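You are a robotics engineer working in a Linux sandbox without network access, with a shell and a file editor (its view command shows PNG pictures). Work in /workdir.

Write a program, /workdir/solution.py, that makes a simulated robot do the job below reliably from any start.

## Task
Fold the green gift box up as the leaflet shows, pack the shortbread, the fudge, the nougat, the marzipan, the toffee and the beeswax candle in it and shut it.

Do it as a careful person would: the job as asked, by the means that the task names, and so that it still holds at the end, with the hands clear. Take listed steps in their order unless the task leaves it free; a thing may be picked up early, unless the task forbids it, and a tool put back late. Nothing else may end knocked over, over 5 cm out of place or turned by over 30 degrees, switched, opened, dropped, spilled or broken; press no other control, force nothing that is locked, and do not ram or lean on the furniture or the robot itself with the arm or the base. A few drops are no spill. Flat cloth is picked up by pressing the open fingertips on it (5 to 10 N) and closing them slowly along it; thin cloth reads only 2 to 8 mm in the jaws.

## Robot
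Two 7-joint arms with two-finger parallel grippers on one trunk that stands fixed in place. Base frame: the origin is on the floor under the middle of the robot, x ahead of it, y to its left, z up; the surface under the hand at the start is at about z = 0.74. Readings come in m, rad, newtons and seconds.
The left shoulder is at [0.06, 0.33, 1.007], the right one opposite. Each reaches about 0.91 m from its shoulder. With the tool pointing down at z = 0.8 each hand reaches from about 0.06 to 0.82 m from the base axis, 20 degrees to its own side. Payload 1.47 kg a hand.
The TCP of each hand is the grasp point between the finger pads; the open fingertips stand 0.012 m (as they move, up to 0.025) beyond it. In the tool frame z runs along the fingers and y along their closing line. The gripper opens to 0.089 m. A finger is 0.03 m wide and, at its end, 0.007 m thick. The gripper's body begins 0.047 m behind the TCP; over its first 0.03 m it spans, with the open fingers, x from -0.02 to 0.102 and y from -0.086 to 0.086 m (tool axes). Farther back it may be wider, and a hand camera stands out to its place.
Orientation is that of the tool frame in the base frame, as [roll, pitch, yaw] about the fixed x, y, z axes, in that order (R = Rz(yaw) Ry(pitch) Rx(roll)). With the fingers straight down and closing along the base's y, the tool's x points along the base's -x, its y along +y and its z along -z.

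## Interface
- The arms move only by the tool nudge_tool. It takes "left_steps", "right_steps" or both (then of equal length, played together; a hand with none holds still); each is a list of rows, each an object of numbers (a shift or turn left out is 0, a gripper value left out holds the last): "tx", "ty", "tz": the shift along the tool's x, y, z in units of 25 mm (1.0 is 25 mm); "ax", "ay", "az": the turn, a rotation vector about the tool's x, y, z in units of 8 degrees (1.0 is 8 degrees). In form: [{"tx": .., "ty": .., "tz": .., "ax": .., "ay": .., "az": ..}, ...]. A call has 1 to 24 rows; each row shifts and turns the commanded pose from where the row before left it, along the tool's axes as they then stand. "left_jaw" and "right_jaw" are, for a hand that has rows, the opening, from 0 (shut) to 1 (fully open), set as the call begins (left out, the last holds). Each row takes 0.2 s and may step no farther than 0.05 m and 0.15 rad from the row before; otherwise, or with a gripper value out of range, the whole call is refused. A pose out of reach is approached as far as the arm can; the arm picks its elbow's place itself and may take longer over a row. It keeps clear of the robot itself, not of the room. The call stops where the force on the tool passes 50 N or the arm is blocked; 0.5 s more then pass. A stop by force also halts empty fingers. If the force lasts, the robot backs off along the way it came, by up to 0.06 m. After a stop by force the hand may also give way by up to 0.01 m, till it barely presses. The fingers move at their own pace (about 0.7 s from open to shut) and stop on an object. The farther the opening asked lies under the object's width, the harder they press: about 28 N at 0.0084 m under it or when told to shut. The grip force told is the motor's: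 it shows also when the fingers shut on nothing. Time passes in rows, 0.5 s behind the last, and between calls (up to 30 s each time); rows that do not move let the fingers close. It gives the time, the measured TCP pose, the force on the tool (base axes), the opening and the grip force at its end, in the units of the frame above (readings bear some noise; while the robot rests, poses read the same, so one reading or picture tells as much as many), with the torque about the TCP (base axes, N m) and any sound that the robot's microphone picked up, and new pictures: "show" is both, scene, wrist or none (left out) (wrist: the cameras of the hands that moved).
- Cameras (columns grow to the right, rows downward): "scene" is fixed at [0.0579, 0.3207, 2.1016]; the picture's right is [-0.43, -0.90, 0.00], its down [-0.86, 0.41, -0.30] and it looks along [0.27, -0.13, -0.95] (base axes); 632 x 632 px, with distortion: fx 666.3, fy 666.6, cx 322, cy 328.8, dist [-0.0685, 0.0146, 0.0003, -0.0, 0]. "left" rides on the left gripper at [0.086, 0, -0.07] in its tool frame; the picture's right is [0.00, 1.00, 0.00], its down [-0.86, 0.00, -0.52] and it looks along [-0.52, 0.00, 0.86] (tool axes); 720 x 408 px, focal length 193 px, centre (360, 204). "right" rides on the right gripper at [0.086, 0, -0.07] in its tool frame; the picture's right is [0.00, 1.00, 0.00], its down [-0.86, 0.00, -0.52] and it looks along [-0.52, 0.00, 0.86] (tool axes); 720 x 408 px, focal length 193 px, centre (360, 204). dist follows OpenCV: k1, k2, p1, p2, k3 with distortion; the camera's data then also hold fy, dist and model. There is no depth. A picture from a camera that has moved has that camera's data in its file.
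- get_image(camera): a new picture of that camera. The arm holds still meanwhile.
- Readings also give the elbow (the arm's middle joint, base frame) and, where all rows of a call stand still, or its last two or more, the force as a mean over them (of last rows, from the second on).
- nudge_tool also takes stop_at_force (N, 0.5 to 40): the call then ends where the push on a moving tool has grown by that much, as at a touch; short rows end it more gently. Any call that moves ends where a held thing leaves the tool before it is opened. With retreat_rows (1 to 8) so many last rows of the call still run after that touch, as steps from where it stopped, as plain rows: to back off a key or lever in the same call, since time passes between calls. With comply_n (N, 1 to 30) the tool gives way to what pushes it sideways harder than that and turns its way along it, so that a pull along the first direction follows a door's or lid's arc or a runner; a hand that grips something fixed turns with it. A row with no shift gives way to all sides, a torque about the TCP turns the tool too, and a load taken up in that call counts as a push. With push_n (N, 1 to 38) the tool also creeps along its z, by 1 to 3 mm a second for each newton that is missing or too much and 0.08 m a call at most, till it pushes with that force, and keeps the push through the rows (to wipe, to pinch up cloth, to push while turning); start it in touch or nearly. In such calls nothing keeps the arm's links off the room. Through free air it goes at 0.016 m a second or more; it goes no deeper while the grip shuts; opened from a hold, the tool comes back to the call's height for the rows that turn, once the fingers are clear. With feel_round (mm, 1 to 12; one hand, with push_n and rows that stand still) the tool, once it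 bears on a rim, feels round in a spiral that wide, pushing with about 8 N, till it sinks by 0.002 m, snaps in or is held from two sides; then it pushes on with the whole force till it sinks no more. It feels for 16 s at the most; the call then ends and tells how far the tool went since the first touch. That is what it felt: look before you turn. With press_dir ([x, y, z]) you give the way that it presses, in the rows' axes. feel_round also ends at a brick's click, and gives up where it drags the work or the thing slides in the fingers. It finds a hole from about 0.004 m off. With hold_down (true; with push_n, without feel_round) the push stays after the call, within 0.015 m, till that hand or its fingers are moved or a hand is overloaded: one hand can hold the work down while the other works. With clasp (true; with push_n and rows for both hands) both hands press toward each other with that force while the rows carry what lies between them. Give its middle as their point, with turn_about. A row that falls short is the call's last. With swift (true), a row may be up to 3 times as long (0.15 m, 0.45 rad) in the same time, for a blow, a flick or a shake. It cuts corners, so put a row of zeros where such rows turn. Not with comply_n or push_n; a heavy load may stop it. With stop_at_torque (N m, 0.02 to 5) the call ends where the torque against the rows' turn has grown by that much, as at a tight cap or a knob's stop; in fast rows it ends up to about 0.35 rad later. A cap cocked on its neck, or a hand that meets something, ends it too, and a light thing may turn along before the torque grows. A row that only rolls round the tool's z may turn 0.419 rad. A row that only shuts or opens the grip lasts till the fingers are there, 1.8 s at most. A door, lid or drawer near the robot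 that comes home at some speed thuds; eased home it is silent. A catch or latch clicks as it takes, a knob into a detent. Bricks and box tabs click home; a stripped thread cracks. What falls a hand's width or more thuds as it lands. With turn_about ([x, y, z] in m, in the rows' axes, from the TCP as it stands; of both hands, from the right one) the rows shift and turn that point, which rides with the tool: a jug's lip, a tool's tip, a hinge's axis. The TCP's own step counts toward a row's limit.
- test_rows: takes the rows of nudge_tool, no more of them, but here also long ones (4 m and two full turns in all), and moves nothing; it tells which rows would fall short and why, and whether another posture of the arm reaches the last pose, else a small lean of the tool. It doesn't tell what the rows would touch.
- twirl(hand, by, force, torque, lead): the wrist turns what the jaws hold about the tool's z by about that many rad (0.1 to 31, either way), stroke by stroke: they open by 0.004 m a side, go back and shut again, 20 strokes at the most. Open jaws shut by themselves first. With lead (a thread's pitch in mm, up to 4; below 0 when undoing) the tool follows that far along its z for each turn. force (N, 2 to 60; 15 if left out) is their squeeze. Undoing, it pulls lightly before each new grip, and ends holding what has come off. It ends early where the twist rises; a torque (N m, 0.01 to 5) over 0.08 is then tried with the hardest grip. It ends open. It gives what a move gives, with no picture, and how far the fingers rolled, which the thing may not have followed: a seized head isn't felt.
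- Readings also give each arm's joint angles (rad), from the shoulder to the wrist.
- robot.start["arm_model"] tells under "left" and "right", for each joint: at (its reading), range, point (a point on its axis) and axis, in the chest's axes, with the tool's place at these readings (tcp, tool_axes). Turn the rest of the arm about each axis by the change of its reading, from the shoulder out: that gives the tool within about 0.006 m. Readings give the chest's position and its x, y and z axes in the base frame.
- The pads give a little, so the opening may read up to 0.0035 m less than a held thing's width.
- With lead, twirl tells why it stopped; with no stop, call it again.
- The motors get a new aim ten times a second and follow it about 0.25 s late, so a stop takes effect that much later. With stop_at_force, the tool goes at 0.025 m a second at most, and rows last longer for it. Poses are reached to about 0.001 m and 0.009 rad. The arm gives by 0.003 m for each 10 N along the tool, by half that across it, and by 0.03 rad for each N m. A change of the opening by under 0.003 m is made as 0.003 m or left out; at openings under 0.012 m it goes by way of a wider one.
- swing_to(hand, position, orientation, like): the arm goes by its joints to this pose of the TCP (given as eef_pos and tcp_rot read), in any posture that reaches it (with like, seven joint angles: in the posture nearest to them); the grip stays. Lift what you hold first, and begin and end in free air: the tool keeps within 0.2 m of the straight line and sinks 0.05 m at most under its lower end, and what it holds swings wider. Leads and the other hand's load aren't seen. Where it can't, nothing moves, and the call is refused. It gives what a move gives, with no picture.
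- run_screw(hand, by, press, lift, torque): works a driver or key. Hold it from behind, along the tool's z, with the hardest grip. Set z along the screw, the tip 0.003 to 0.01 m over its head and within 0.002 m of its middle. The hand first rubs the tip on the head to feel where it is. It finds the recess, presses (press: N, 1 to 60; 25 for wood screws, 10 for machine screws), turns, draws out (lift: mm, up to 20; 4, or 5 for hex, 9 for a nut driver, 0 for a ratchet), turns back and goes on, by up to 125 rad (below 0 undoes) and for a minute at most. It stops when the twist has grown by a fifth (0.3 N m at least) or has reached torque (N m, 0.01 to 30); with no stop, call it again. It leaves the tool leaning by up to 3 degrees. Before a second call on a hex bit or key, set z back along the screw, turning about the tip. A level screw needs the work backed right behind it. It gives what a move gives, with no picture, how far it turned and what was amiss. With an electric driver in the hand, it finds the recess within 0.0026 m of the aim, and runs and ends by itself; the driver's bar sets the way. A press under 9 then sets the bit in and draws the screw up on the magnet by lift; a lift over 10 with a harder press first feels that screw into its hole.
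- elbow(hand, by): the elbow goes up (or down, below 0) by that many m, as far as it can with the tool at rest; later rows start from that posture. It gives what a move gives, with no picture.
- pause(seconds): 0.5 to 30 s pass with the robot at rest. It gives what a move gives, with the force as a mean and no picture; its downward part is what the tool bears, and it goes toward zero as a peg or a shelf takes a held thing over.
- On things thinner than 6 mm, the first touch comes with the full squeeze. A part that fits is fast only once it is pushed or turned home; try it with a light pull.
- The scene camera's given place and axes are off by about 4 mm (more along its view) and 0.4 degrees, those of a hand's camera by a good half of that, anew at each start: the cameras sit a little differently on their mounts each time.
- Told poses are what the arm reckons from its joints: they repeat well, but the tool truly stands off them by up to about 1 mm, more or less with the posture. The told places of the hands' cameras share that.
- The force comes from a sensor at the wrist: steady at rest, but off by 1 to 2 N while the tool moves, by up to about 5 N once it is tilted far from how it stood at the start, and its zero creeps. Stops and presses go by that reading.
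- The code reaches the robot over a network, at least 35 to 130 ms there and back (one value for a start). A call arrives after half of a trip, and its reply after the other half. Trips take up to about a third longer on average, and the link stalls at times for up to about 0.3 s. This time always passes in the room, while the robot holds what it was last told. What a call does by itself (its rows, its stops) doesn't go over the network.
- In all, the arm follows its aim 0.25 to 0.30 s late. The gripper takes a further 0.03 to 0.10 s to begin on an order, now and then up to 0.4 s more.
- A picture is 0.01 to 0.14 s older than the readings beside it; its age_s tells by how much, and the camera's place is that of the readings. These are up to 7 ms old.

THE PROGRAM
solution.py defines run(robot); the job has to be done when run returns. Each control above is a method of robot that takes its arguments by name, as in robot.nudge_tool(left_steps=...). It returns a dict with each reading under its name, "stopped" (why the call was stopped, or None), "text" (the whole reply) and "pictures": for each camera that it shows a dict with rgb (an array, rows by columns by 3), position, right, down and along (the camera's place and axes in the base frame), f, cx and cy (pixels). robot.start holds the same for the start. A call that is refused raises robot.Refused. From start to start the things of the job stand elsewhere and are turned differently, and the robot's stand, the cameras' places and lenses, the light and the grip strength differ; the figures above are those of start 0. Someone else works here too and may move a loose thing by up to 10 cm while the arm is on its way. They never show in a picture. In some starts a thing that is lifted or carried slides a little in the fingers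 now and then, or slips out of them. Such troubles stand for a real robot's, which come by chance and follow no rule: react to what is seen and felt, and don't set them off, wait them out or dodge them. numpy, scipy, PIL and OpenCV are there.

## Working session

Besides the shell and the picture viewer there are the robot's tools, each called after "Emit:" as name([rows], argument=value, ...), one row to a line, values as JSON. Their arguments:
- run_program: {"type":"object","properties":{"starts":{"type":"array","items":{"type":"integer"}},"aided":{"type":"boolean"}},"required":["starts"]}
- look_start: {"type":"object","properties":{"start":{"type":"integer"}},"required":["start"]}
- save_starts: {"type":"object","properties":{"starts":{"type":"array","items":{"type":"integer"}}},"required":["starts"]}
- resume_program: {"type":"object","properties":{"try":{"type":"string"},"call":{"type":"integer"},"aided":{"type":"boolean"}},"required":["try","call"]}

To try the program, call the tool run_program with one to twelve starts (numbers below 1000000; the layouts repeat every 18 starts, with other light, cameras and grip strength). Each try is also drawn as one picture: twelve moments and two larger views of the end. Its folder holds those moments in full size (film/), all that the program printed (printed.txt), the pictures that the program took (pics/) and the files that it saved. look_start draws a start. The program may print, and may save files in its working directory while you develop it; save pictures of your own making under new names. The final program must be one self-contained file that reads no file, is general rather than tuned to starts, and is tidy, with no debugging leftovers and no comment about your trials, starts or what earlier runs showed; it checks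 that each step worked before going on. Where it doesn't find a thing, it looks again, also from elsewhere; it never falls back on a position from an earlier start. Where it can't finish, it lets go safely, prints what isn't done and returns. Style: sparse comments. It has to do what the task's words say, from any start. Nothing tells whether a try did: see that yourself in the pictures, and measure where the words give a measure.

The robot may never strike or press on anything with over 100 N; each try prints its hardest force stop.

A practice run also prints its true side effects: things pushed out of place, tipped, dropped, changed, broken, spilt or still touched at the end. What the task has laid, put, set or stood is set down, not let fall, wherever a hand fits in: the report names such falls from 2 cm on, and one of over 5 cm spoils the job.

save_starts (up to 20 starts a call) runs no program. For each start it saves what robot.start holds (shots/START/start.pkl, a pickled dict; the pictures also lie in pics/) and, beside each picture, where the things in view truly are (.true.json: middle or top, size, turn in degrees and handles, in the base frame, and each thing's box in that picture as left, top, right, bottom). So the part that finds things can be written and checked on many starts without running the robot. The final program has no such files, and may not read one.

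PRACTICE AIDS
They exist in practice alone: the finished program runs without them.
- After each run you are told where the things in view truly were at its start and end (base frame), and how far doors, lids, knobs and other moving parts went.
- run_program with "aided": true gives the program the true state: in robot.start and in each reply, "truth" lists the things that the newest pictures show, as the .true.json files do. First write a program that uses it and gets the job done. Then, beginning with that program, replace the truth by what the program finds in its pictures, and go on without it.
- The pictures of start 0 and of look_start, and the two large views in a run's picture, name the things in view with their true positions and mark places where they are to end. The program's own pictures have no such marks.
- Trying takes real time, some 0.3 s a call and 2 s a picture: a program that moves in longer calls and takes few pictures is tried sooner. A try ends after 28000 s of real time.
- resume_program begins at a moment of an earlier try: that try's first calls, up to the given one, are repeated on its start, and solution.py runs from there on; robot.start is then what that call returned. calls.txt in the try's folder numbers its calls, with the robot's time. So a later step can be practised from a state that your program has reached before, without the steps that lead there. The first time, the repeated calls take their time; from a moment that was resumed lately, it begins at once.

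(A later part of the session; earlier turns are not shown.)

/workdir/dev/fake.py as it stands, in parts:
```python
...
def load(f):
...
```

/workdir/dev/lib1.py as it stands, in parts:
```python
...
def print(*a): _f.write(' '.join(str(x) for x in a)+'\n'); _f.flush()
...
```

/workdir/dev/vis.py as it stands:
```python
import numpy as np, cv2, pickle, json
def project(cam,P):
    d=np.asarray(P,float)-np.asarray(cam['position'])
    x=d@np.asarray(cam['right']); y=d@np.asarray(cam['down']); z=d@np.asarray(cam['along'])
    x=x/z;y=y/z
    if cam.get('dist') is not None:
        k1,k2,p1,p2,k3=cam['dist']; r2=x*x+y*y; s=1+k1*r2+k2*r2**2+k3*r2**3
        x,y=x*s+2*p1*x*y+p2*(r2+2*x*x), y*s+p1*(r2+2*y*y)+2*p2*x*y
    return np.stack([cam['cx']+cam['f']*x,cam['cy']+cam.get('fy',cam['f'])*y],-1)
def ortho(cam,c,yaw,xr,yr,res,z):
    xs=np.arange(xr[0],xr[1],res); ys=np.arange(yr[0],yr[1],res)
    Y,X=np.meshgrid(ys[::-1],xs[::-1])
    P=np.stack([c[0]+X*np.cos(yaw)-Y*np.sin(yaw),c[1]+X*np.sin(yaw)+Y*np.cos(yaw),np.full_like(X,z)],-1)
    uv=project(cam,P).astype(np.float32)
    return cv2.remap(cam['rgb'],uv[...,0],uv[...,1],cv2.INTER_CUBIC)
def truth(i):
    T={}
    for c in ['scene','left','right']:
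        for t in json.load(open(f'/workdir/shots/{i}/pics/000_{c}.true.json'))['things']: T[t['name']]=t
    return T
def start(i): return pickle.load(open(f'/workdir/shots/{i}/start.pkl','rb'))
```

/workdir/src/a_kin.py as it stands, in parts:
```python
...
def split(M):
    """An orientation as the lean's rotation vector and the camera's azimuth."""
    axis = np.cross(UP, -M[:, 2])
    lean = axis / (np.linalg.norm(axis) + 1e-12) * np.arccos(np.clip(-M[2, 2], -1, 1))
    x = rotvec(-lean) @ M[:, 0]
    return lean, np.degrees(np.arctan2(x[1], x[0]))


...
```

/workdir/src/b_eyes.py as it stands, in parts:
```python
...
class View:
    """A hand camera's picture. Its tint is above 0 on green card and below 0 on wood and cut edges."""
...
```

```bash
cd /workdir; cut -c1-230 runs/038_start13/log.txt | tail -n +151 | grep -v "^#[0-9]* see ()" | head -120
```

```text
#240 squash t=387.5 r p=[-52.9 206.4  11.1] F=[0.5 1.  1.9]  bw=38 fbe=84 fwg=95 nbe=85 ns=89 nwg=168
#244 see ('near wing',) t=392.9 agree=[222.  13.] d=[ 0.  -0.5 -0.1] err [-0.1 -0.4 -0.2] base=39 fw=89? wt=82? iw=97? ns=89 nfe=90? nbe=85 nwg=95 fs=89? ffe=90? fbe=84 fwg=95
STEP folding the tuck ('tuck',)
arrange left score 0.65 cost 0.02 0.21 moves 2 hold (-0.03, 0.17, 0.003) -90.0 [33. -0.  0.]
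#251 hold t=406.9 r p=[-29.5 170.9   2.7] F=[ 1.2  0.3 32.2]  
#253 in t=409.6 l p=[  0.9 308.4   0.4] F=[-1.2  3.6  5. ]  
#254 in t=410.8 l p=[  0.9 307.2  -0.1] F=[ 1.5 14.6  1.5]  
#255 a42 t=412.4 l p=[  0.9 296.7  26.6] F=[ 1.8 11.6  4.8]  
#256 a72 t=413.6 l p=[  0.8 280.3  38. ] F=[-0.4  9.  14.4]  
#259 over t=419.4 l p=[ -0.1 271.2  27.4] F=[-0.5  3.5 -0.6]  
#263 see ('tuck',) t=422.9 agree=[101.  28.] d=[1.3 1.5 0.2] err [2.8 0.6 0.3] base=39 fw=89? wt=82? iw=97? tuck=54 ns=89 nfe=90? nbe=85 nwg=95 fs=89? ffe=90? fbe=84 fwg=95
arrange right score 1.00 cost 0.00 0 moves 1 -90.0
#268 ridge t=433.4 r p=[  1.  -71.8  51. ] F=[ 1.5  1.7 34.8]  ffe=90 fs=89 fw=90 iw=92 lid=-3 nfe=90 tuck=53 wt=88
#271 see ('back wall',) t=434.9 agree=[178.  63.] d=[-0.9 -3.  -0. ] err [ 2.8 -0.2  0.3] fw=89(-7) wt=88(-8) iw=92 bw=39(-26)? tuck=53 ns=89? nfe=90 nbe=85(-4)? nwg=95 fs=89? ffe=90 fbe=84? fwg=95?
STEP packing the shortbread ('shortbread',)
arrange right score 1.00 cost 0.01 0 moves 1 -58.0
#273 spot shortbread 0.89 local [ -20.4 -205.1    0. ] 132.0 err [1.3 0.4] 1 tilt 0 z [0.74, 0.76]
#275 spot shortbread 0.87 local [ -21.4 -204.9    0. ] 132.0 err [0.3 0.4] 1 tilt 0 z [0.74, 0.76]
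#277 grip 0.036 0.036 18.7 t=444.5 r p=[ -20.6 -204.3    7.1] F=[-0.4  0.2 -0.2]  
arrange right score 1.00 cost 0.00 0 moves 1 -90.0
#283 set 0.036 t=452.0 r p=[-51.4  30.   10.2] F=[-0.3  0.1  1.8]  
#286 spot shortbread 0.90 local [-51.9  30.2   3. ] 100.0 err [-0.7  1. ] 0 tilt 0 z [0.743, 0.763]
STEP packing the fudge ('fudge',)
arrange right score 1.00 cost 0.03 0 moves 1 -24.0
#288 spot fudge 0.86 local [ -60.4 -276.5    0. ] 168.0 err [1.3 1.4] 2 tilt 0 z [0.74, 0.76]
#290 spot fudge 0.85 local [ -61.4 -276.3    0. ] 166.0 err [0.3 1.4] 0 tilt 0 z [0.74, 0.76]
#292 grip 0.03 0.0293 9.8 t=464.6 r p=[ -60.9 -275.7    7.5] F=[0.2 0.2 0. ]  
arrange right score 1.00 cost 0.00 0 moves 1 -90.0
#298 set 0.0293 t=472.9 r p=[ 2.8 34.1 10.5] F=[-0.8 -0.7  2.5]  
#301 spot fudge 0.87 local [ 2.5 33.9  3. ] 100.0 err [-0.1  1. ] 0 tilt 0 z [0.743, 0.763]
STEP packing the nougat ('nougat',)
arrange right score 1.00 cost 0.04 0 moves 1 -14.0
#303 spot nougat 0.78 local [ -90.5 -120.9    0. ] 176.0 err [0.3 1.4] 0 tilt 0 z [0.74, 0.76]
#305 spot nougat 0.74 local [ -90.7 -121.9    0. ] 176.0 err [0.3 0.4] 0 tilt 0 z [0.74, 0.76]
#307 grip 0.026 0.0255 10.7 t=485.7 r p=[ -90.  -121.2    6.8] F=[ 0.2  0.2 -0.2]  
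arrange right score 1.00 cost 0.00 0 moves 1 -90.0
resync [ 0.6  1.7 -1.5] [-0.001 -0.006  0.005]
#314 set 0.0253 t=495.0 r p=[51.1 29.2 10.8] F=[0.1 0.1 0.1]  
#317 spot nougat 0.90 local [51.3 28.9  3. ] 100.0 err [ 0.4 -0.2] 1 tilt 0 z [0.743, 0.763]
STEP packing the marzipan ('marzipan',)
arrange right score 1.00 cost 0.00 0 moves 1 -78.0
resync [-1.4 -0.4  2.1] [-0.003  0.003 -0.003]
#320 spot marzipan 0.82 local [-131.  -223.3    0. ] 114.0 err [0.3 0.4] 0 tilt 0 z [0.74, 0.759]
#322 spot marzipan 0.81 local [-131.  -223.3    0. ] 114.0 err [0.3 0.4] 0 tilt 0 z [0.74, 0.759]
#324 grip 0.028 0.028 18.5 t=508.5 r p=[-130.8 -223.     6.6] F=[-0.4  0.1  0.2]  
arrange right score 1.00 cost 0.00 0 moves 1 -90.0
#330 set 0.028 t=515.9 r p=[  2.2 -29.8   9.6] F=[-0.2 -0.5  0.1]  
#333 spot marzipan 0.76 local [  2.  -26.2   3. ] 102.0 err [-1.2  4.4] 2 tilt 0 z [0.743, 0.762]
STEP packing the toffee ('toffee',)
arrange right score 1.00 cost 0.00 0 moves 1 -100.0
#335 spot toffee 0.89 local [  36.4 -127.7    0. ] 0 err [0.3 0.4] -85 tilt 0 z [0.74, 0.759]
#337 spot toffee 0.83 local [  36.4 -127.7    0. ] 0 err [0.3 0.4] -85 tilt 0 z [0.74, 0.759]
#339 grip 0.043 0.0428 17.7 t=528.0 r p=[  36.9 -127.4    5.4] F=[ 0.4 -0.1  0.1]  
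arrange right score 1.00 cost 0.00 0 moves 1 -90.0
#345 set 0.0428 t=535.1 r p=[-51.5 -30.5   8.5] F=[0.4 0.4 0.6]  
#348 spot toffee 0.71 local [-52.2 -28.7   3. ] 0 err [-1.6  2.2] 85 tilt 0 z [0.743, 0.762]
STEP packing the beeswax candle ('beeswax candle',)
arrange right score 1.00 cost 0.00 0 moves 1 -100.0
#350 spot beeswax candle 0.76 local [  50.6 -269.9    0. ] 0 err [0.3 0.4] -58 tilt 0 z [0.74, 0.761]
#352 spot beeswax candle 0.64 local [  51.6 -270.1    0. ] 0 err [1.3 0.4] -58 tilt 0 z [0.74, 0.761]
#354 grip 0.038 0.0372 18.2 t=547.9 r p=[  52.4 -269.3    4.6] F=[-0.3 -0.5 -0.3]  
arrange right score 1.00 cost 0.00 0 moves 1 -90.0
#360 set 0.0372 t=555.4 r p=[ 54.4 -30.9   8.4] F=[-0.1  0.1  0.2]  
#363 spot beeswax candle 0.68 local [ 55.4 -30.2   3. ] 0 err [0.5 1.3] -69 tilt 0 z [0.743, 0.764]
STEP shutting the lid ()
arrange left score 0.54 cost 0.00 0.15 moves 2 hold (0, -0.0991, 0.039) -90.0 [30. -0.  0.]
#369 hold t=565.2 r p=[ -0.  -98.9  36.9] F=[-0.5 -1.2 10.7]  
#373 pushed t=575.2 l p=[ 0.6 42.9 68.2] F=[ 0.2 -0.   1.8]  bw=90 ffe=90 fw=89 iw=92 lid=54 nfe=90 tuck=52 wt=88
#375 cradle t=576.7 l p=[ 1.  36.3 54.9] F=[0.6 0.  2. ]  bw=90 ffe=90 fw=89 iw=92 lid=64 nfe=90 tuck=52 wt=88
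#377 outside t=579.6 r p=[   1.  -120.2   81.7] F=[ 0.3 -0.2  0. ]  bw=90 fbe=90 fw=89 iw=92 lid=64 nbe=90 tuck=52 wt=88
#379 tucked t=582.9 r p=[  0.3 -78.4  51.6] F=[ 1.7 -3.2 -0.2]  bw=89 ffe=90 fw=89 iw=92 lid=64 nfe=90 tuck=91 wt=88
#381 down t=584.6 l p=[ 1.2 37.6 39.8] F=[-0.6  2.4  4.3]  bw=87 fbe=89 fw=89 iw=92 lid=78 nbe=89 tuck=98 wt=88
#383 home t=588.7 r p=[  0.8 -58.   53.1] F=[-5.5 -3.  15.1]  bw=87 fbe=89 fw=90 iw=92 lid=92 nbe=89 tuck=88 wt=88
#388 see ('lid',) t=595.8 agree=[340.  42.] d=[0.1 0.4 0.1] err [ 1.1  0.3 -0.5] fw=89 wt=88 iw=92 bw=87 lid=92 tuck=87 ns=89? nfe=90? nbe=89 nwg=95? fs=89? ffe=90(-3)? fbe=89 fwg=95?
arrange left score 1.00 cost 0.00 0 moves 1 61.0
arrange right score 1.00 cost 0.00 0 moves 1 -49.0
```

```bash
cd /workdir; for s in 1 7 12; do echo "=== $s"; awk '/STEP creasing the inner wall/{p=1} p' runs/038_start$s/log.txt | cut -c1-200 | head -42; done
```

```text
=== 1
STEP creasing the inner wall ('inner wall',)
arrange right score 1.00 cost 0.00 0.15 moves 2 hold (0, 0.05, 0.003) 90.0 [-25.   0.   0.]
#113 see () t=180.1 agree=[189.  20.] d=[0.4 1.6 0.4] err [1.1 0.4 0.1] ns=82? nfe=81 nbe=84 fs=81(-5)? ffe=84 fbe=87
#115 hold t=183.2 l p=[-1.1 49.5  2.3] F=[ 0.1 -0.4 30.9]  
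#117 in t=185.8 r p=[   1.4 -177.3    0. ] F=[-0.4 -3.1  2.7]  
#118 in t=187.6 r p=[   1.6 -175.6   -0.3] F=[ -2.5 -12.7   3.7]  
#119 a42 t=189.2 r p=[   2.  -164.7   28.6] F=[ -0.7 -14.    5.1]  
#120 a72 t=190.4 r p=[   1.7 -138.9   46.3] F=[ 0.3 -6.3 11.3]  
#123 over t=196.7 r p=[   1.4 -111.6   22.4] F=[ 0.8 -4.2  1.4]  
#127 see ('inner wall',) t=200.2 agree=[163.  30.] d=[ 0.8 -0.3  0.1] err [ 1.9 -0.9  0.3] fw=1(-6) wt=5 iw=66(+98) ns=79 nfe=81? nbe=84(-5) fs=76 ffe=84? fbe=87
STEP raising the front wall ()
arrange right score 1.00 cost 0.00 0.00 moves 1 hold (0, 0.05, 0.003) 90.0 [-25.   0.   0.]
#130 see () t=202.1 agree=[157.  28.] d=[-0.5  0.7 -0.1] err [ 1.4 -0.3  0.2] fw=1 wt=5 iw=66 ns=79 nfe=81? nbe=84(-4) fs=76 ffe=84? fbe=87
#130 hold t=202.1 l p=[-1.5 50.5  2.4] F=[ 0.2  1.  30.8]  fbe=87 fs=76 fw=1 iw=66 nbe=84 ns=79 wt=5
#132 pinch 0.0032 t=205.3 r p=[  -0.4 -136.6   25.3] F=[ 0.2 -2.2  0. ]  
#133 raised t=208.8 r p=[ -0.4 -77.   78.8] F=[-3.2 -3.3  3.4]  
#137 see ('front wall', 'inner wall') t=214.7 agree=[138.  52.] d=[-0.1  0.4 -0.2] err [ 1.2  0.2 -0. ] fw=47 wt=5 iw=32 ns=79 nfe=81? nbe=84(-3) fs=76 ffe=84? fbe=87
STEP locking the front wall ()
#140 roll t=220.7 r p=[ -0.2 -40.4  61.9] F=[-2.8  1.   6.6]  fbe=87 ffe=92 fw=86 iw=76 nbe=84 nfe=89 wt=10
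#142 roll t=222.4 r p=[ -0.  -39.9  55. ] F=[-7.8  0.3 29.4]  fbe=87 ffe=88 fw=82 iw=86 nbe=84 nfe=88 wt=9
   stopped: stopped in row 2 (right hand): the held thing left the tool; the commanded pose is now the measured one
#144 w 0.03 0.0312 2.7 t=225.1 r p=[  1.2 -63.   36. ] F=[-2.1  3.1 11.7]  
#145 w 0.021 0.0244 8.9 t=226.9 r p=[  1.1 -65.4  33.9] F=[-4.2  0.2 15.2]  
#146 w 0.013 0.0204 18.3 t=229.0 r p=[  1.3 -67.6  30.5] F=[-3.8  0.4 12.7]  
#148 w 0 0.0168 17.5 t=230.2 r p=[  1.6 -69.1  28. ] F=[-1.8  1.5 10.9]  fbe=87 ffe=90 fw=90 iw=125 nbe=84 nfe=90 wt=34
#149 w 0.02 0.022 5.2 t=231.5 r p=[  0.4 -69.2  23.2] F=[-0.3  0.3  1.2]  
#150 w 0.02 0.0224 5.1 t=233.7 r p=[-46.1 -69.2  15.8] F=[ 3.7 -0.3  5.3]  
#152 w 0 0.0096 17.6 t=235.7 r p=[-46.1 -75.7  12.7] F=[ 1.9 -2.5  3. ]  fbe=87 ffe=90 fs=88 fw=91 iw=122 nfe=90 wt=57
#153 w 0.0125 0.014 2.9 t=237.6 r p=[-48.4 -73.8  12.6] F=[ 2.4 -0.5  2.4]  
arrange left score 0.88 cost 0.05 0 moves 1 10.0
resync [ 6.1  1.  17.4] [ 0.003 -0.023  0.004]
#158 press 0.003 t=246.1 l p=[ 79.5 -71.4  46.9] F=[ 0.2 -0.1  0.2]  
#159 press 0.008 t=247.2 l p=[ 80.1 -69.3  41.1] F=[ 0.4 -0.4  0.1]  
#160 press 0.012 t=249.0 l p=[ 79.9 -67.1  38.1] F=[ 0.4 -0.3  2.4]  
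#161 press 0.015 t=250.1 l p=[ 80.4 -66.6  37. ] F=[ 1.2 -0.5  6.3]  
#162 press 0.018 t=251.1 l p=[ 81.4 -66.7  36.4] F=[ 1.4 -1.   9.9]  
#163 press 0.021 t=252.1 l p=[ 82.4 -66.2  35.7] F=[ 1.8 -1.4 12.9]  
#164 w 0.016 0.0156 2.1 t=253.3 r p=[-50.  -72.4  12.3] F=[-1.9 -1.3  0.1]  
#166 w 0 0.0092 17.5 t=255.1 r p=[-49.7 -74.   11.8] F=[-3.  -2.1  1.9]  fbe=87 ffe=90 fs=92 fw=91 iw=122 nfe=90 ns=88 wt=58
#166 L t=255.1 l p=[ 81.9 -65.2  33.8] F=[ 2.1 -0.9  9.9]  fbe=87 ffe=90 fs=92 fw=91 iw=122 nfe=90 ns=88 wt=58
#167 w 0.016 0.0168 1.4 t=256.4 r p=[-49.7 -71.4  12.9] F=[0.9 2.2 1.5]  
#169 w 0 0.0092 22.9 t=257.6 r p=[-50.  -74.8  11.4] F=[-1.9 -1.4  1.1]  fbe=87 ffe=90 fs=92 fw=91 iw=122 nfe=90 ns=88 wt=57
=== 7
STEP creasing the inner wall ('inner wall',)
arrange right score 0.86 cost 0.00 0.15 moves 2 hold (0, 0.05, 0.003) 90.0 [-25.   0.   0.]
#137 see () t=230.0 agree=[201.   9.] d=[0.1 0.4 0.3] err [-0.1 -0.2  0.2] ns=80? nfe=79 nbe=82 fs=76? ffe=82 fbe=83
#139 hold t=233.2 l p=[ 0.6 49.8  2.4] F=[-3.1  1.2 37.6]  
#140 hold t=234.0 l p=[ 0.5 49.9  2.4] F=[-1.7  2.7 31.9]  
#142 in t=236.8 r p=[   1.1 -176.3    0.3] F=[-0.2 -4.4  3.6]  
#143 in t=238.0 r p=[   1.  -175.    -0.1] F=[ -0.7 -14.5   5.3]  
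#144 a42 t=239.7 r p=[   1.3 -165.2   29.3] F=[  1.8 -13.3   4.3]  
#145 a72 t=240.9 r p=[   0.7 -139.7   45.5] F=[ 2.8 -5.4  8.3]  
#148 over t=247.2 r p=[   1.4 -110.9   22.1] F=[-0.2 -4.   2.1]  
#152 see ('inner wall',) t=250.8 agree=[163.  25.] d=[ 1.3 -1.3 -0.1] err [ 1.2 -2.5  0.1] fw=1 wt=6 iw=67(+99) ns=80 nfe=79? nbe=82(-5) fs=76 ffe=82? fbe=83
STEP raising the front wall ()
arrange right score 1.00 cost 0.00 0.00 moves 1 hold (0, 0.05, 0.003) 90.0 [-25.   0.   0.]
#155 see () t=252.9 agree=[141.  24.] d=[-0.   0.3  0.1] err [ 1.2 -2.2  0.2] fw=1 wt=6 iw=67 ns=80 nfe=79? nbe=82(-5) fs=76 ffe=82? fbe=83
#155 hold t=252.9 l p=[-0.6 51.   2.4] F=[-1.5  2.9 31.9]  fbe=83 fs=76 fw=1 iw=67 nbe=82 ns=80 wt=6
#157 pinch 0.0032 t=256.1 r p=[   0.4 -135.7   25.9] F=[ 0.9 -0.8 -0.4]  
#158 raised t=259.6 r p=[  0.6 -77.2  79.6] F=[-1.2 -3.7  1.7]  
#162 see ('front wall', 'inner wall') t=265.5 agree=[132.  34.] d=[-0.7  0.6 -0.4] err [ 0.5 -0.6 -0.1] fw=46 wt=6 iw=31 ns=80 nfe=79? nbe=82(-4) fs=76 ffe=82? fbe=83
STEP locking the front wall ()
#165 roll t=271.6 r p=[ -0.4 -41.4  61.8] F=[-0.4  0.2  5.9]  fbe=83 ffe=92 fw=84 iw=77 nbe=82 nfe=88 wt=11
#167 roll t=273.4 r p=[ -0.1 -38.4  49.2] F=[-3.5  6.  18.2]  fbe=83 ffe=91 fw=84 iw=94 nbe=82 nfe=88 wt=10
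   stopped: stopped in row 3 (right hand): the held thing left the tool; the commanded pose is now the measured one
#169 w 0.03 0.0304 0.4 t=275.9 r p=[  0.3 -66.6  29. ] F=[-0.4  1.1  3.4]  
#170 w 0.021 0.0236 7.5 t=277.1 r p=[  0.5 -67.1  27.6] F=[-0.9  1.7  6.3]  
#171 w 0.013 0.0188 15.2 t=278.9 r p=[  0.7 -69.7  27. ] F=[-1.4  0.2  8.5]  
#173 w 0 0.0152 22.9 t=280.2 r p=[  0.8 -71.4  25.8] F=[-2.6 -0.6  9.6]  fbe=83 ffe=90 fw=90 iw=126 nbe=82 nfe=90 wt=39
#174 w 0.02 0.0207 1.5 t=281.6 r p=[  0.3 -69.6  23.5] F=[0.9 1.2 0.5]  
#175 w 0.02 0.022 3.6 t=283.8 r p=[-46.5 -70.2  14.2] F=[3.8 0.1 4. ]  
#177 w 0 0.0091 25.2 t=285.6 r p=[-48.  -76.2  12.1] F=[ 1.3 -3.5  3.7]  fbe=83 ffe=90 fs=88 fw=91 iw=122 nfe=90 wt=57
#178 w 0.0125 0.0141 3.2 t=287.6 r p=[-48.4 -74.5  12.6] F=[ 1.6 -2.   1.9]  
arrange left score 0.89 cost 0.05 0 moves 1 10.0
resync [ 5.9 -1.5 13.5] [ 0.003 -0.019 -0.   ]
#183 press 0.003 t=296.1 l p=[ 79.6 -69.8  46.5] F=[0. 0. 0.]  
#184 press 0.008 t=297.1 l p=[ 79.7 -68.3  41.2] F=[-0.5 -0.4 -0.1]  
#185 press 0.012 t=298.2 l p=[ 80.1 -67.4  39.1] F=[ 0.2 -0.9  3.9]  
#186 press 0.015 t=299.2 l p=[ 80.7 -66.8  38.4] F=[ 0.1 -1.7  7.3]  
#187 press 0.018 t=300.3 l p=[ 82.2 -66.3  37. ] F=[ 0.8 -2.4  9.8]  
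#188 press 0.021 t=301.3 l p=[ 82.9 -66.2  36.2] F=[ 1.3 -2.6 14.2]  
#189 w 0.016 0.0167 1.6 t=302.6 r p=[-49.6 -72.   12.8] F=[0.4 0.7 2.4]  
#191 w 0 0.0091 22.8 t=303.8 r p=[-49.7 -74.8  11.4] F=[-0.5 -2.4  1.2]  fbe=83 ffe=90 fs=88 fw=91 iw=122 nfe=90 ns=88 wt=57
#191 L t=303.8 l p=[ 83.  -66.   36.1] F=[ 1.5 -2.6 14. ]  fbe=83 ffe=90 fs=88 fw=91 iw=122 nfe=90 ns=88 wt=57
#192 w 0.016 0.0152 3.0 t=305.2 r p=[-49.6 -72.2  12.4] F=[-1.3  0.3  1.4]  
=== 12
STEP creasing the inner wall ('inner wall',)
arrange right score 1.00 cost 0.00 0.00 moves 1 hold (0, 0.05, 0.003) 90.0 [-25.   0.   0.]
resync [ 1.3 -0.1  1.7] [ 0.003 -0.005 -0.001]
#111 see () t=177.1 agree=[126.  14.] d=[ 1.6 -0.2  0.2] err [ 0.5 -0.3  0. ] ns=78 nfe=81? nbe=82 fs=76 ffe=79? fbe=86
#111 hold t=177.1 l p=[ 1.  49.5  2.8] F=[-1.2  0.1 32.4]  fbe=86 fs=76 nbe=82 ns=78
#113 in t=180.6 r p=[   1.  -177.3    0.5] F=[-0.6 -3.6  5.7]  
#114 in t=182.3 r p=[   1.3 -175.1    0.1] F=[ -3.7 -13.6   6.4]  
#115 a42 t=183.9 r p=[   1.7 -164.6   26.5] F=[  0.1 -14.6   4.1]  
#116 a72 t=185.1 r p=[   1.6 -138.2   46.3] F=[-0.1 -7.8 12.6]  
#119 over t=191.8 r p=[   0.3 -108.9   22.7] F=[-0.5 -4.6  2.2]  
#123 see ('inner wall',) t=195.3 agree=[145.  29.] d=[0.5 1.5 0.3] err [ 1.9 -1.8  0.3] fw=1(-6) wt=5 iw=66(+99) ns=78 nfe=81? nbe=82(-5) fs=76 ffe=79(+3)? fbe=86
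STEP raising the front wall ()
arrange right score 1.00 cost 0.00 0.00 moves 1 hold (0, 0.05, 0.003) 90.0 [-25.   0.   0.]
#126 see () t=197.2 agree=[154.  26.] d=[-0.9  1.2  0.1] err [ 1.1 -0.6  0.4] fw=1 wt=5 iw=66 ns=78 nfe=81? nbe=82(-3) fs=76 ffe=79? fbe=86
#126 hold t=197.2 l p=[ 1.3 49.1  3. ] F=[-0.7  2.8 32.1]  fbe=86 fs=76 fw=1 iw=66 nbe=82 ns=78 wt=5
#128 pinch 0.0032 t=200.9 r p=[  -0.6 -135.9   24.9] F=[-2.2 -2.7 -0.2]  
#129 raised t=204.3 r p=[ -0.7 -77.   78.8] F=[-1.9 -3.9  1.6]  
#133 see ('front wall', 'inner wall') t=210.1 agree=[127.  41.] d=[-0.   0.1 -0.3] err [ 1.1 -0.5  0. ] fw=47 wt=4 iw=31 ns=78 nfe=81? nbe=82(-3) fs=76 ffe=79? fbe=86
STEP locking the front wall ()
#136 roll t=216.0 r p=[ -0.8 -39.8  62.6] F=[-1.6  0.5  6.8]  fbe=86 ffe=91 fw=84 iw=77 nbe=82 nfe=88 wt=10
#138 roll t=217.6 r p=[ -0.6 -38.9  56.5] F=[-8.9 -0.4 29.8]  fbe=86 ffe=88 fw=82 iw=86 nbe=82 nfe=88 wt=9
#139 w 0.03 0.0413 20.6 t=218.9 r p=[ -0.1 -67.9  44.8] F=[-13.1 -13.9  29.7]  
#140 w 0.021 0.0424 20.3 t=220.1 r p=[ -0.1 -68.2  42.6] F=[-12.3 -12.9  30. ]  
#141 w 0.013 0.0432 19.2 t=221.2 r p=[  0.2 -69.   40.2] F=[-11.9 -12.1  28.8]  
#143 w 0 0.0432 18.6 t=222.4 r p=[  0.  -69.9  37.5] F=[-10.8 -10.7  26.8]  fbe=86 ffe=92 fw=91 iw=101 nbe=82 nfe=92 wt=32
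#147 see ('front wall', 'inner wall') t=226.5 agree=[123.  43.] d=[0.4 0.4 0.2] err [ 0.5 -0.1  0.3] fw=52(+8) wt=14(-8) iw=47(-16) ns=84 nfe=81? nbe=82 fs=84 ffe=79? fbe=86
#150 roll t=233.3 r p=[ -0.5 -42.3  57.3] F=[-0.8 -0.8  1. ]  fbe=86 ffe=87 fw=74 iw=84 nbe=82 nfe=87 wt=21
#152 roll t=235.5 r p=[  0.1 -45.7  42.4] F=[-1.9 -0.9 10.6]  fbe=86 ffe=92 fw=91 iw=95 nbe=82 nfe=92 wt=28
#153 w 0.03 0.0421 18.6 t=236.8 r p=[  0.2 -69.3  40.4] F=[-10.1 -12.8  21.7]  
#154 w 0.021 0.0421 17.6 t=237.9 r p=[  0.3 -70.   38.4] F=[-11.6 -14.3  25.3]  
#155 w 0.013 0.0416 16.1 t=239.1 r p=[  0.3 -70.9  36.1] F=[ -9.8 -11.3  22.9]  
#157 w 0 0.0413 14.4 t=240.3 r p=[  0.3 -71.9  34.2] F=[ -9.1 -10.7  21.5]  fbe=86 ffe=92 fw=91 iw=101 nbe=82 nfe=92 wt=44
#161 see ('front wall', 'inner wall') t=244.3 agree=[143.  48.] d=[ 0.3 -0.2  0. ] err [ 0.8 -0.3  0.3] fw=52 wt=21(-5) iw=49 ns=86 nfe=81? nbe=82(-3) fs=86 ffe=79? fbe=86
#164 roll t=250.5 r p=[  0.  -42.2  58.2] F=[ 0.9 -0.6  2. ]  fbe=86 ffe=84 fw=49 iw=76 nbe=82 nfe=84 wt=27
#166 roll t=252.2 r p=[  0.  -49.2  43.1] F=[-5.3 -8.7 14.9]  fbe=86 ffe=88 fw=45 iw=90 nbe=82 nfe=88 wt=35
#167 w 0.03 0.0327 4.1 t=253.4 r p=[  1.1 -65.6  33.5] F=[-1.  -2.1  8.6]  
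#168 w 0.021 0.0275 18.1 t=254.6 r p=[  0.8 -64.3  32.5] F=[-0.6  0.4 11. ]  
#169 w 0.013 0.0275 17.5 t=255.8 r p=[  0.8 -64.5  32.5] F=[-1.1  1.9 13.5]  
#171 w 0 0.0275 17.2 t=256.9 r p=[  0.7 -64.7  32.5] F=[-1.6  2.8 14.5]  fbe=86 ffe=94 fw=57 iw=89 nbe=82 nfe=96 wt=34
#175 see ('front wall', 'inner wall') t=260.6 agree=[131.  40.] d=[ 0.1 -0.2  0. ] err [ 1.  -0.4  0.3] fw=49 wt=21 iw=49 ns=87 nfe=81? nbe=82(-4) fs=87 ffe=79? fbe=86
#178 roll t=266.8 r p=[ -0.4 -41.5  58.4] F=[-0.1 -0.2  2.2]  fbe=86 ffe=84 fw=46 iw=76 nbe=82 nfe=84 wt=27
#180 roll t=268.6 r p=[ -0.5 -48.8  42.4] F=[-5.7 -7.1 13.6]  fbe=86 ffe=88 fw=42 iw=91 nbe=82 nfe=88 wt=34
```

```bash
cd /workdir; ls runs/038_start12/pics | sed -n '60,110p' | tr '\n' ' '; cat dev/mont.py; ls dev; cat dev/lib.py
```

```text
106_left.png 107_right.json 107_right.png 112_left.json 112_left.png 113_right.json 113_right.png 120_left.json 120_left.png 121_right.json 121_right.png 125_left.json 125_left.png 126_right.json 126_right.png 131_left.json 131_left.png 132_right.json 132_right.png 135_left.json 135_left.png 136_right.json 136_right.png 149_left.json 149_left.png 150_right.json 150_right.png 152_left.json 152_left.png 153_right.json 153_right.png 160_left.json 160_left.png 161_right.json 161_right.png 165_right.json 165_right.png 167_right.json 167_right.png 172_right.json 172_right.png 176_left.json 176_left.png 177_right.json 177_right.png 180_right.json 180_right.png 182_right.json 182_right.png 188_right.json 188_right.png import sys,glob
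from PIL import Image, ImageDraw
def mont(files,out,cols=2,scale=1.0,crop=None):
    ims=[Image.open(f).convert('RGB') for f in files]
    if crop: ims=[i.crop(crop) for i in ims]
    ims=[i.resize((int(i.width*scale),int(i.height*scale)),Image.LANCZOS) for i in ims]
    w=max(i.width for i in ims); h=max(i.height for i in ims)
    W=Image.new('RGB',(w*cols,h*((len(ims)+cols-1)//cols)))
    for k,(i,f) in enumerate(zip(ims,files)):
        ImageDraw.Draw(i).text((3,3),f.split('/')[-1],fill=(255,255,0)); W.paste(i,((k%cols)*w,(k//cols)*h))
    W.save(out)
if __name__=='__main__':
    import argparse; a=argparse.ArgumentParser(); a.add_argument('f',nargs='+'); a.add_argument('-c',type=int,default=2); a.add_argument('-s',type=float,default=1); a.add_argument('-k',default=None); a.add_argument('-o',default='/workdir/pics/m.png'); a=a.parse_args()
    mont(a.f,a.o,a.c,a.s,tuple(map(int,a.k.split(','))) if a.k else None)
dbg3.py
e1.py
e10.py
e11.py
e12.py
e13.py
e14.py
e15.py
e16.py
e17.py
e18.py
e19.py
e2.py
e20.py
e21.py
e22.py
e23.py
e24.py
e3.py
e4.py
e5.py
e6.py
e7.py
e8.py
e9.py
fake.py
fitc.py
fold3.py
kin.py
kin3.py
lib.py
lib0.py
lib1.py
lib2.py
mont.py
off.py
ov.py
rig3.py
t1.py
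t2.py
t3.py
t4.py
vis.py
import sys,os,glob; sys.path.insert(0,'/workdir/dev')
import numpy as np
np.set_printoptions(precision=3,suppress=True,linewidth=220)
for _f in sorted(glob.glob('/workdir/src/[ab]*.py')): exec(compile(open(_f).read(),_f,'exec'))
from vis import start, truth
def overlay(box,state,view,S=2):
    im=cv2.resize(np.uint8(view.picture['rgb']),None,fx=S,fy=S,interpolation=cv2.INTER_CUBIC)
    panel,_,px,n,d=box.edges(state,view); off,plain=view.find_edges(px,n,8)
    for p,o,pl,dd in zip(px,off,plain,d):
        c=(0,255,255) if abs(o)<1.3+0.0012*view.f/dd else (255,0,0) if pl else (255,255,0)
        cv2.circle(im,tuple(np.round(((p+.5)*S-.5)*8).astype(int)),int(5*S+2),c,-1,cv2.LINE_AA,3)
    return im
```

```bash
cd /workdir; ls runs/038_start12/ runs/038_start12/film; ls runs/038_start12/pics | grep png | tr '\n' ' '; sed -n 130,150p runs/038_start12/calls.txt | cut -c1-150
```

```text
runs/038_start12/:
calls.txt
film
film.png
hist.pkl
log.txt
pics
printed.txt
solution.py

runs/038_start12/film:
00_0s.png
01_19s.png
02_39s.png
03_56s.png
04_72s.png
05_91s.png
06_121s.png
07_143s.png
08_170s.png
09_201s.png
10_238s.png
11_278s.png
000_left.png 000_right.png 000_scene.png 005_left.png 006_right.png 010_left.png 011_right.png 015_left.png 016_right.png 021_left.png 022_right.png 044_right.png 048_left.png 049_right.png 052_left.png 053_right.png 061_left.png 062_right.png 067_left.png 068_right.png 083_left.png 087_left.png 088_right.png 090_left.png 091_right.png 096_left.png 097_right.png 100_left.png 101_right.png 106_left.png 107_right.png 112_left.png 113_right.png 120_left.png 121_right.png 125_left.png 126_right.png 131_left.png 132_right.png 135_left.png 136_right.png 149_left.png 150_right.png 152_left.png 153_right.png 160_left.png 161_right.png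 165_right.png 167_right.png 172_right.png 176_left.png 177_right.png 180_right.png 182_right.png 188_right.png 191_left.png 192_right.png 196_right.png 198_right.png 203_right.png 206_left.png 207_right.png 211_right.png 213_right.png 218_right.png 221_left.png 222_right.png 130 206.8 s pause
131 210.1 s nudge_tool
132 210.1 s get_image
133 210.2 s get_image
134 212.0 s nudge_tool
135 216.0 s nudge_tool
136 216.0 s get_image
137 217.6 s nudge_tool
138 217.7 s get_image
139 218.9 s nudge_tool
140 220.1 s nudge_tool
141 221.2 s nudge_tool
142 222.4 s nudge_tool
143 222.5 s get_image
144 225.1 s nudge_tool
145 226.5 s nudge_tool
146 226.6 s get_image
147 226.6 s get_image
148 229.3 s nudge_tool
149 233.3 s nudge_tool
150 233.4 s get_image
```

```bash
cd /workdir; cat >> dev/lib.py <<'EOF'

import pickle
from PIL import Image
def hist(run):
    out=[]
    with open(f'/workdir/runs/{run}/hist.pkl','rb') as f:
        while True:
            try: out.append(pickle.load(f))
            except EOFError: return out
def picmap(run):
    calls=[int(l.split()[0]) for l in open(f'/workdir/runs/{run}/calls.txt') if 'get_image' in l]
    pics=[p for p in sorted(glob.glob(f'/workdir/runs/{run}/pics/*.png'),key=lambda p:int(os.path.basename(p).split('_')[0])) if not os.path.basename(p).startswith('000')]
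    return dict(zip(calls,pics))
def load_views(run,rec,pm=None):
    pm=pm or picmap(run)
    return [View(h,dict(c,rgb=np.array(Image.open(pm[n]).convert('RGB'))),rec[7][h],rec[8][h]) for h,n,c in rec[3]]
EOF
cat > dev/pic.py <<'EOF'
import sys,glob,os
run=sys.argv[1]
calls=[int(l.split()[0]) for l in open(f'/workdir/runs/{run}/calls.txt') if 'get_image' in l]
pics=[p for p in sorted(glob.glob(f'/workdir/runs/{run}/pics/*.png'),key=lambda p:int(os.path.basename(p).split('_')[0])) if not os.path.basename(p).startswith('000')]
m=dict(zip(calls[-len(pics):],pics))
print(' '.join(m[int(a)] for a in sys.argv[2:]))
EOF
python dev/mont.py $(python dev/pic.py 038_start12 136 138 143) $(python dev/pic.py 038_start13 136 138 143) -c 3 -s 0.9
```

```text
(no output)
```

View /workdir/pics/m.png

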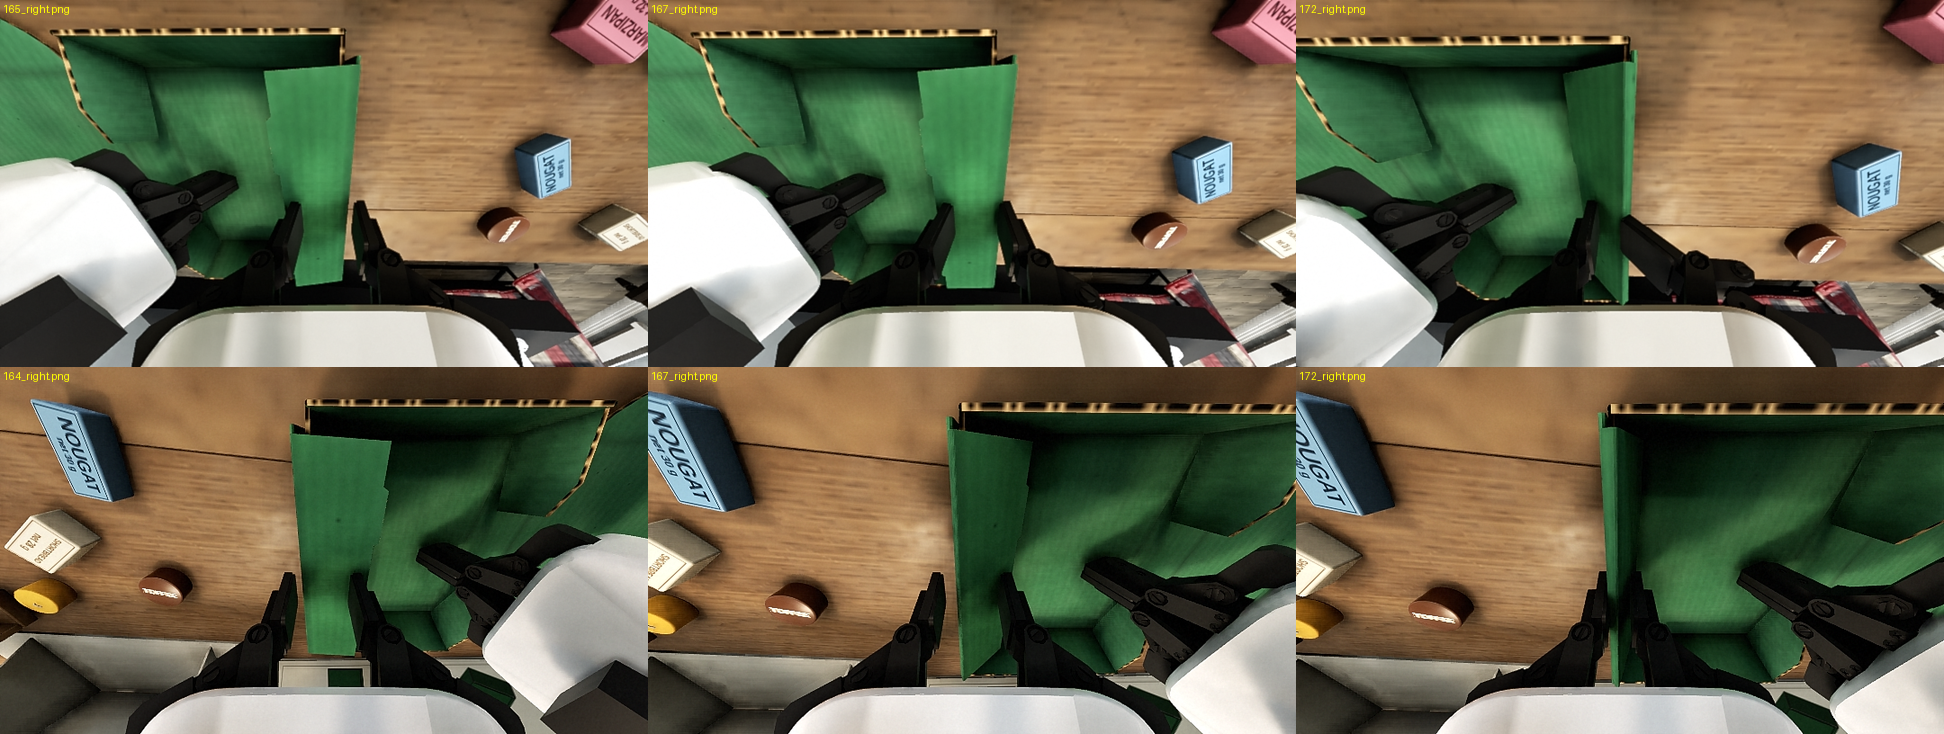

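```bash
cd /workdir; awk '/STEP creasing the inner wall/{p=1} p' runs/038_start8/log.txt | cut -c1-200 | head -11; echo; tail -9 runs/038_start3/log.txt | cut -c1-220; grep -h "OVERRULED" -B1 runs/038_start{3,13}/log.txt | grep see | cut -c1-110; python - <<'EOF'
import sys; sys.path.insert(0,'/workdir/dev')
from lib import *
for r in hist('038_start7'):
    if r[0]=='call' and 163<=r[1]<=169: print(r[1],r[2],r[4]['left_eef_pos'],r[4]['left_ft_force'],r[4]['right_ft_force'],r[4]['right_gripper_width'],r[4]['stopped'])
EOF
```

```text
STEP creasing the inner wall ('inner wall',)
arrange right score 1.00 cost 0.00 0.00 moves 1 hold (0, 0.05, 0.003) 90.0 [-25.   0.   0.]
#112 see () t=196.0 agree=[129.  21.] d=[ 0.7 -0.3  0.3] err [ 0.1 -0.5  0.3] ns=73 nfe=80? nbe=80 fs=78 ffe=80? fbe=86(-4)
#112 hold t=196.0 l p=[-1.  50.1  2.1] F=[ 0.3  0.5 31.3]  fbe=86 fs=78 nbe=80 ns=73
#114 in t=199.0 r p=[   1.3 -176.4    1. ] F=[ 0.1 -2.6  2.7]  
#115 in t=200.7 r p=[   1.2 -174.8    0.3] F=[ -0.3 -12.4   1.7]  
   stopped: stopped in row 5 (left hand): the force on the tool passed its limit at 50 N (the readings are from after the stop); the commanded pose is now the mea
#116 a42 t=202.2 r p=[   1.1 -169.5   19.4] F=[0.6 0.3 0.4]  
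#119 in t=206.4 r p=[   1.8 -176.4    3.8] F=[-0.6 -2.1  3.7]  
#120 in t=207.6 r p=[   1.9 -165.5    3.6] F=[ 0.3 -3.6  2.3]  
#121 a42 t=209.2 r p=[  -1.  -129.8   19.2] F=[-0.2 -0.3 -0.5]  

#365 spot beeswax candle 0.38 local [ 52.5 -28.5   3. ] 0 err [-1.7  1.2] 73 tilt 0 z [0.743, 0.764]
#365 spot beeswax candle 0.38 local [ 49.6 -18.1   3. ] 0 err [-5.7 11.2] 73 tilt 0 z [0.743, 0.764]
arrange right score 1.00 cost 0.00 0 moves 1 -96.0
thing beeswax candle Sighting(score=0.2651823163032532, middle=array([ 0.275, -0.077,  0.74 ]), yaw=0)
arrange right score 1.00 cost 0.00 0 moves 1 -96.0
thing beeswax candle Sighting(score=0.43997716903686523, middle=array([0.508, 0.057, 0.74 ]), yaw=0)
arrange right score 1.00 cost 0.00 0 moves 1 -96.0
   stopped: stopped in row 7 (right hand): the force on the tool passed its limit at 50 N (the readings are from after the stop); the commanded pose is now the me
FAILED the right hand was stopped on its way
#284 see () t=434.1 agree=[ 33. 198.] d=[-10.8  66.7   4.2] err [-11.2  69.4   4.1] fw=89? wt=88 iw=91 bw=16(+
#69 see () t=118.2 agree=[142.  46.] d=[-0.7 -2.5  0.2] err [-0.9 -3.5  0.1] ns=89 nfe=-39 nbe=-39? fs=88 ffe=
#200 see ('base',) t=321.2 agree=[192.  26.] d=[ 0.6 -3.1 -0.1] err [ 0.4 -3.1 -0.1] base=39 fw=89(-3) wt=82(-
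163 nudge_tool [0.365, 0.2182, 0.7708] [-1.7, 2.3, 32.2] [0.2, -0.6, 0.1] 0.0395 None
164 nudge_tool [0.365, 0.2182, 0.7708] [-1.4, 1.8, 31.2] [-0.5, -0.2, 6.1] 0.0401 None
166 nudge_tool [0.365, 0.2182, 0.7708] [-0.8, 1.4, 31.1] [-3.9, 5.4, 18.4] 0.0431 None
168 nudge_tool [0.3649, 0.2184, 0.7713] [-0.8, -0.3, 2.3] [-0.3, 0.4, 3.1] 0.03 stopped in row 3 (right hand): the held thing left the tool; the commanded pose is now the measured one
169 nudge_tool [0.3651, 0.2181, 0.7713] [-1.2, 0.1, 2.9] [-0.6, 0.7, 3.6] 0.0304 None
```

```bash
cd /workdir; cat dev/fake.py; ls runs/038_start3/film
```

```text
import sys,os,re; sys.path.insert(0,'/workdir/dev')
import numpy as np, kin3 as K, vis
from scipy.spatial.transform import Rotation as Rot
class Fake:
    dry=True
    class Refused(Exception): pass
    def __init__(s,i):
        st=vis.start(i); s.arm={h:K.Arm(st,h) for h in('left','right')}
        s.q={h:np.array(st[h+'_joint angles']) for h in s.arm}; s.w={h:0.0888 for h in s.arm}
        s.cmd={h:(np.array(st[h+'_eef_pos']),Rot.from_euler('xyz',st[h+'_tcp_rot']).as_matrix()) for h in s.arm}
        s.T=vis.truth(i); s.start=st; s.t=0; s.push={}; s.gap=1; s.bad=[]; s.n=0; s.pics=0
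    def reply(s):
        o=dict(clock=round(s.t,1),stopped=None,text='',pictures={}); s.n+=1
        for h in s.arm:
            p,M=s.cmd[h]; w=s.w[h]
            o.update({h+'_eef_pos':p,h+'_tcp_rot':Rot.from_matrix(M).as_euler('xyz'),h+'_joint angles':s.q[h],h+'_gripper_width':w,h+'_ft_force':np.zeros(3)+s.push.get(h,0),h+'_torque':np.zeros(3),h+'_finger_force':20})
        return o
    def nudge_tool(s,**a):
        H=[h for h in s.arm if h+'_steps' in a]; n=len(a[H[0]+'_steps']); assert 1<=n<=24
        for h in H:
            if h+'_jaw' in a: s.w[h]=a[h+'_jaw']*0.0888
        s.push={H[0]:-s.cmd[H[0]][1]@np.array(a['press_dir'])*a['push_n']} if 'press_dir' in a else {}
        for k in range(n):
            for h in H:
                r=a[h+'_steps'][k]; p,M=s.cmd[h]; t=np.array([r[x] for x in('tx','ty','tz')])*0.025; v=np.radians([8*r[x] for x in('ax','ay','az')])
                assert np.linalg.norm(t)<=0.0501 and (np.linalg.norm(v)<=0.1501 or np.linalg.norm(v[:2])<1e-6 and abs(v[2])<0.419)
                s.cmd[h]=(p+M@t,M@K.rotvec(v)); q=s.arm[h].ik(s.cmd[h],s.q[h])
                if q is None or s.arm[h].slack(q)<-0.02: s.bad.append(s.step()+':'+h[0]+'reach')
                if q is not None: s.q[h]=q
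            g=K.segment_gaps(*[s.arm[h].capsules(s.q[h],s.w[h]) for h in s.arm]).min(); s.gap=min(s.gap,g)
            if g<0.004: s.bad.append(s.step()+':gap')
        s.t+=0.2*n+0.7; return s.reply()
    def step(s):
        m=re.findall(r'STEP (.*?) \(',open('log.txt').read()); return ''.join(w[0] for w in m[-1].split())+str(len(m)) if m else 'survey'
    def swing_to(s,hand,position,orientation,like):
        s.cmd[hand]=(np.array(position),Rot.from_euler('xyz',orientation).as_matrix()); s.q[hand]=np.array(like); s.t+=5; return s.reply()
    def pause(s,seconds): s.t+=seconds; return s.reply()
    def get_image(s,camera): s.pics+=1; return dict(pictures={camera:s.start['pictures'][camera]})
def load(f):
    G={}; exec(compile(open('/workdir/solution.py').read(),'/workdir/solution.py','exec'),G)
    B=G['Bench']
    def hold(j,h,spot,M,force):
        j.g.move({h:[j.stance(spot,M)[1]]}); j.held=h,spot,M; f.t+=3
    def ft(j,names,views):
        for n in names: j.things[n]=G['Sighting'](1,np.r_[f.T[n]['centre'][:2],.74],f.T[n]['yaw']*(f.T[n]['size'][0]>.05))
    def see(j,*a): f.pics+=2
    B.hold=hold; B.find_things=ft; B.see=see; G['Job'].spot=lambda j,*a:True; G['Eyes'].fits=lambda *a:True
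    return G
def one(i):
    d=f'/tmp/dry/{i}'; os.makedirs(d,exist_ok=True); os.chdir(d)
    f=Fake(i); G=load(f); import time; t=time.process_time()
    G['print']=lambda *a:None; G['run'](f)
    log=open('log.txt').read(); out=''
    for l in log.split('\n'):
        if l.startswith('STEP'): out+='|'
        m=re.match(r'arrange (\w+) score (\S+) cost (\S+) \S+ moves (\d)',l)
        if m: out+=m[1][0].upper()+('' if float(m[2])>=.7 else m[2][1:])+('' if float(m[3])<.15 else '/'+m[3].lstrip('0'))
        if l.startswith('berth'): v=[float(x) for x in re.findall(r'-?\d+\.\d*',l)]; out+=f'({v[0]+v[3]:.2f},{v[1]+v[4]:.2f},{v[2]+v[5]:.0f})'.replace('0.','.')
        if l.startswith('FAILED'): out+=' '+l
    return f"{i} t={f.t:.0f} n={f.n}+{f.pics} cpu={time.process_time()-t:.0f} gap={f.gap:.3f} {out} {sorted(set(f.bad))}"
if __name__=='__main__':
    from multiprocessing import Pool
    with Pool(2) as p:
        for r in p.imap(one,[int(x) for x in sys.argv[1:]] or range(18)): print(r,flush=True)
00_0s.png
01_22s.png
02_54s.png
03_81s.png
04_107s.png
05_136s.png
06_182s.png
07_228s.png
08_285s.png
09_353s.png
10_461s.png
11_557s.png
```

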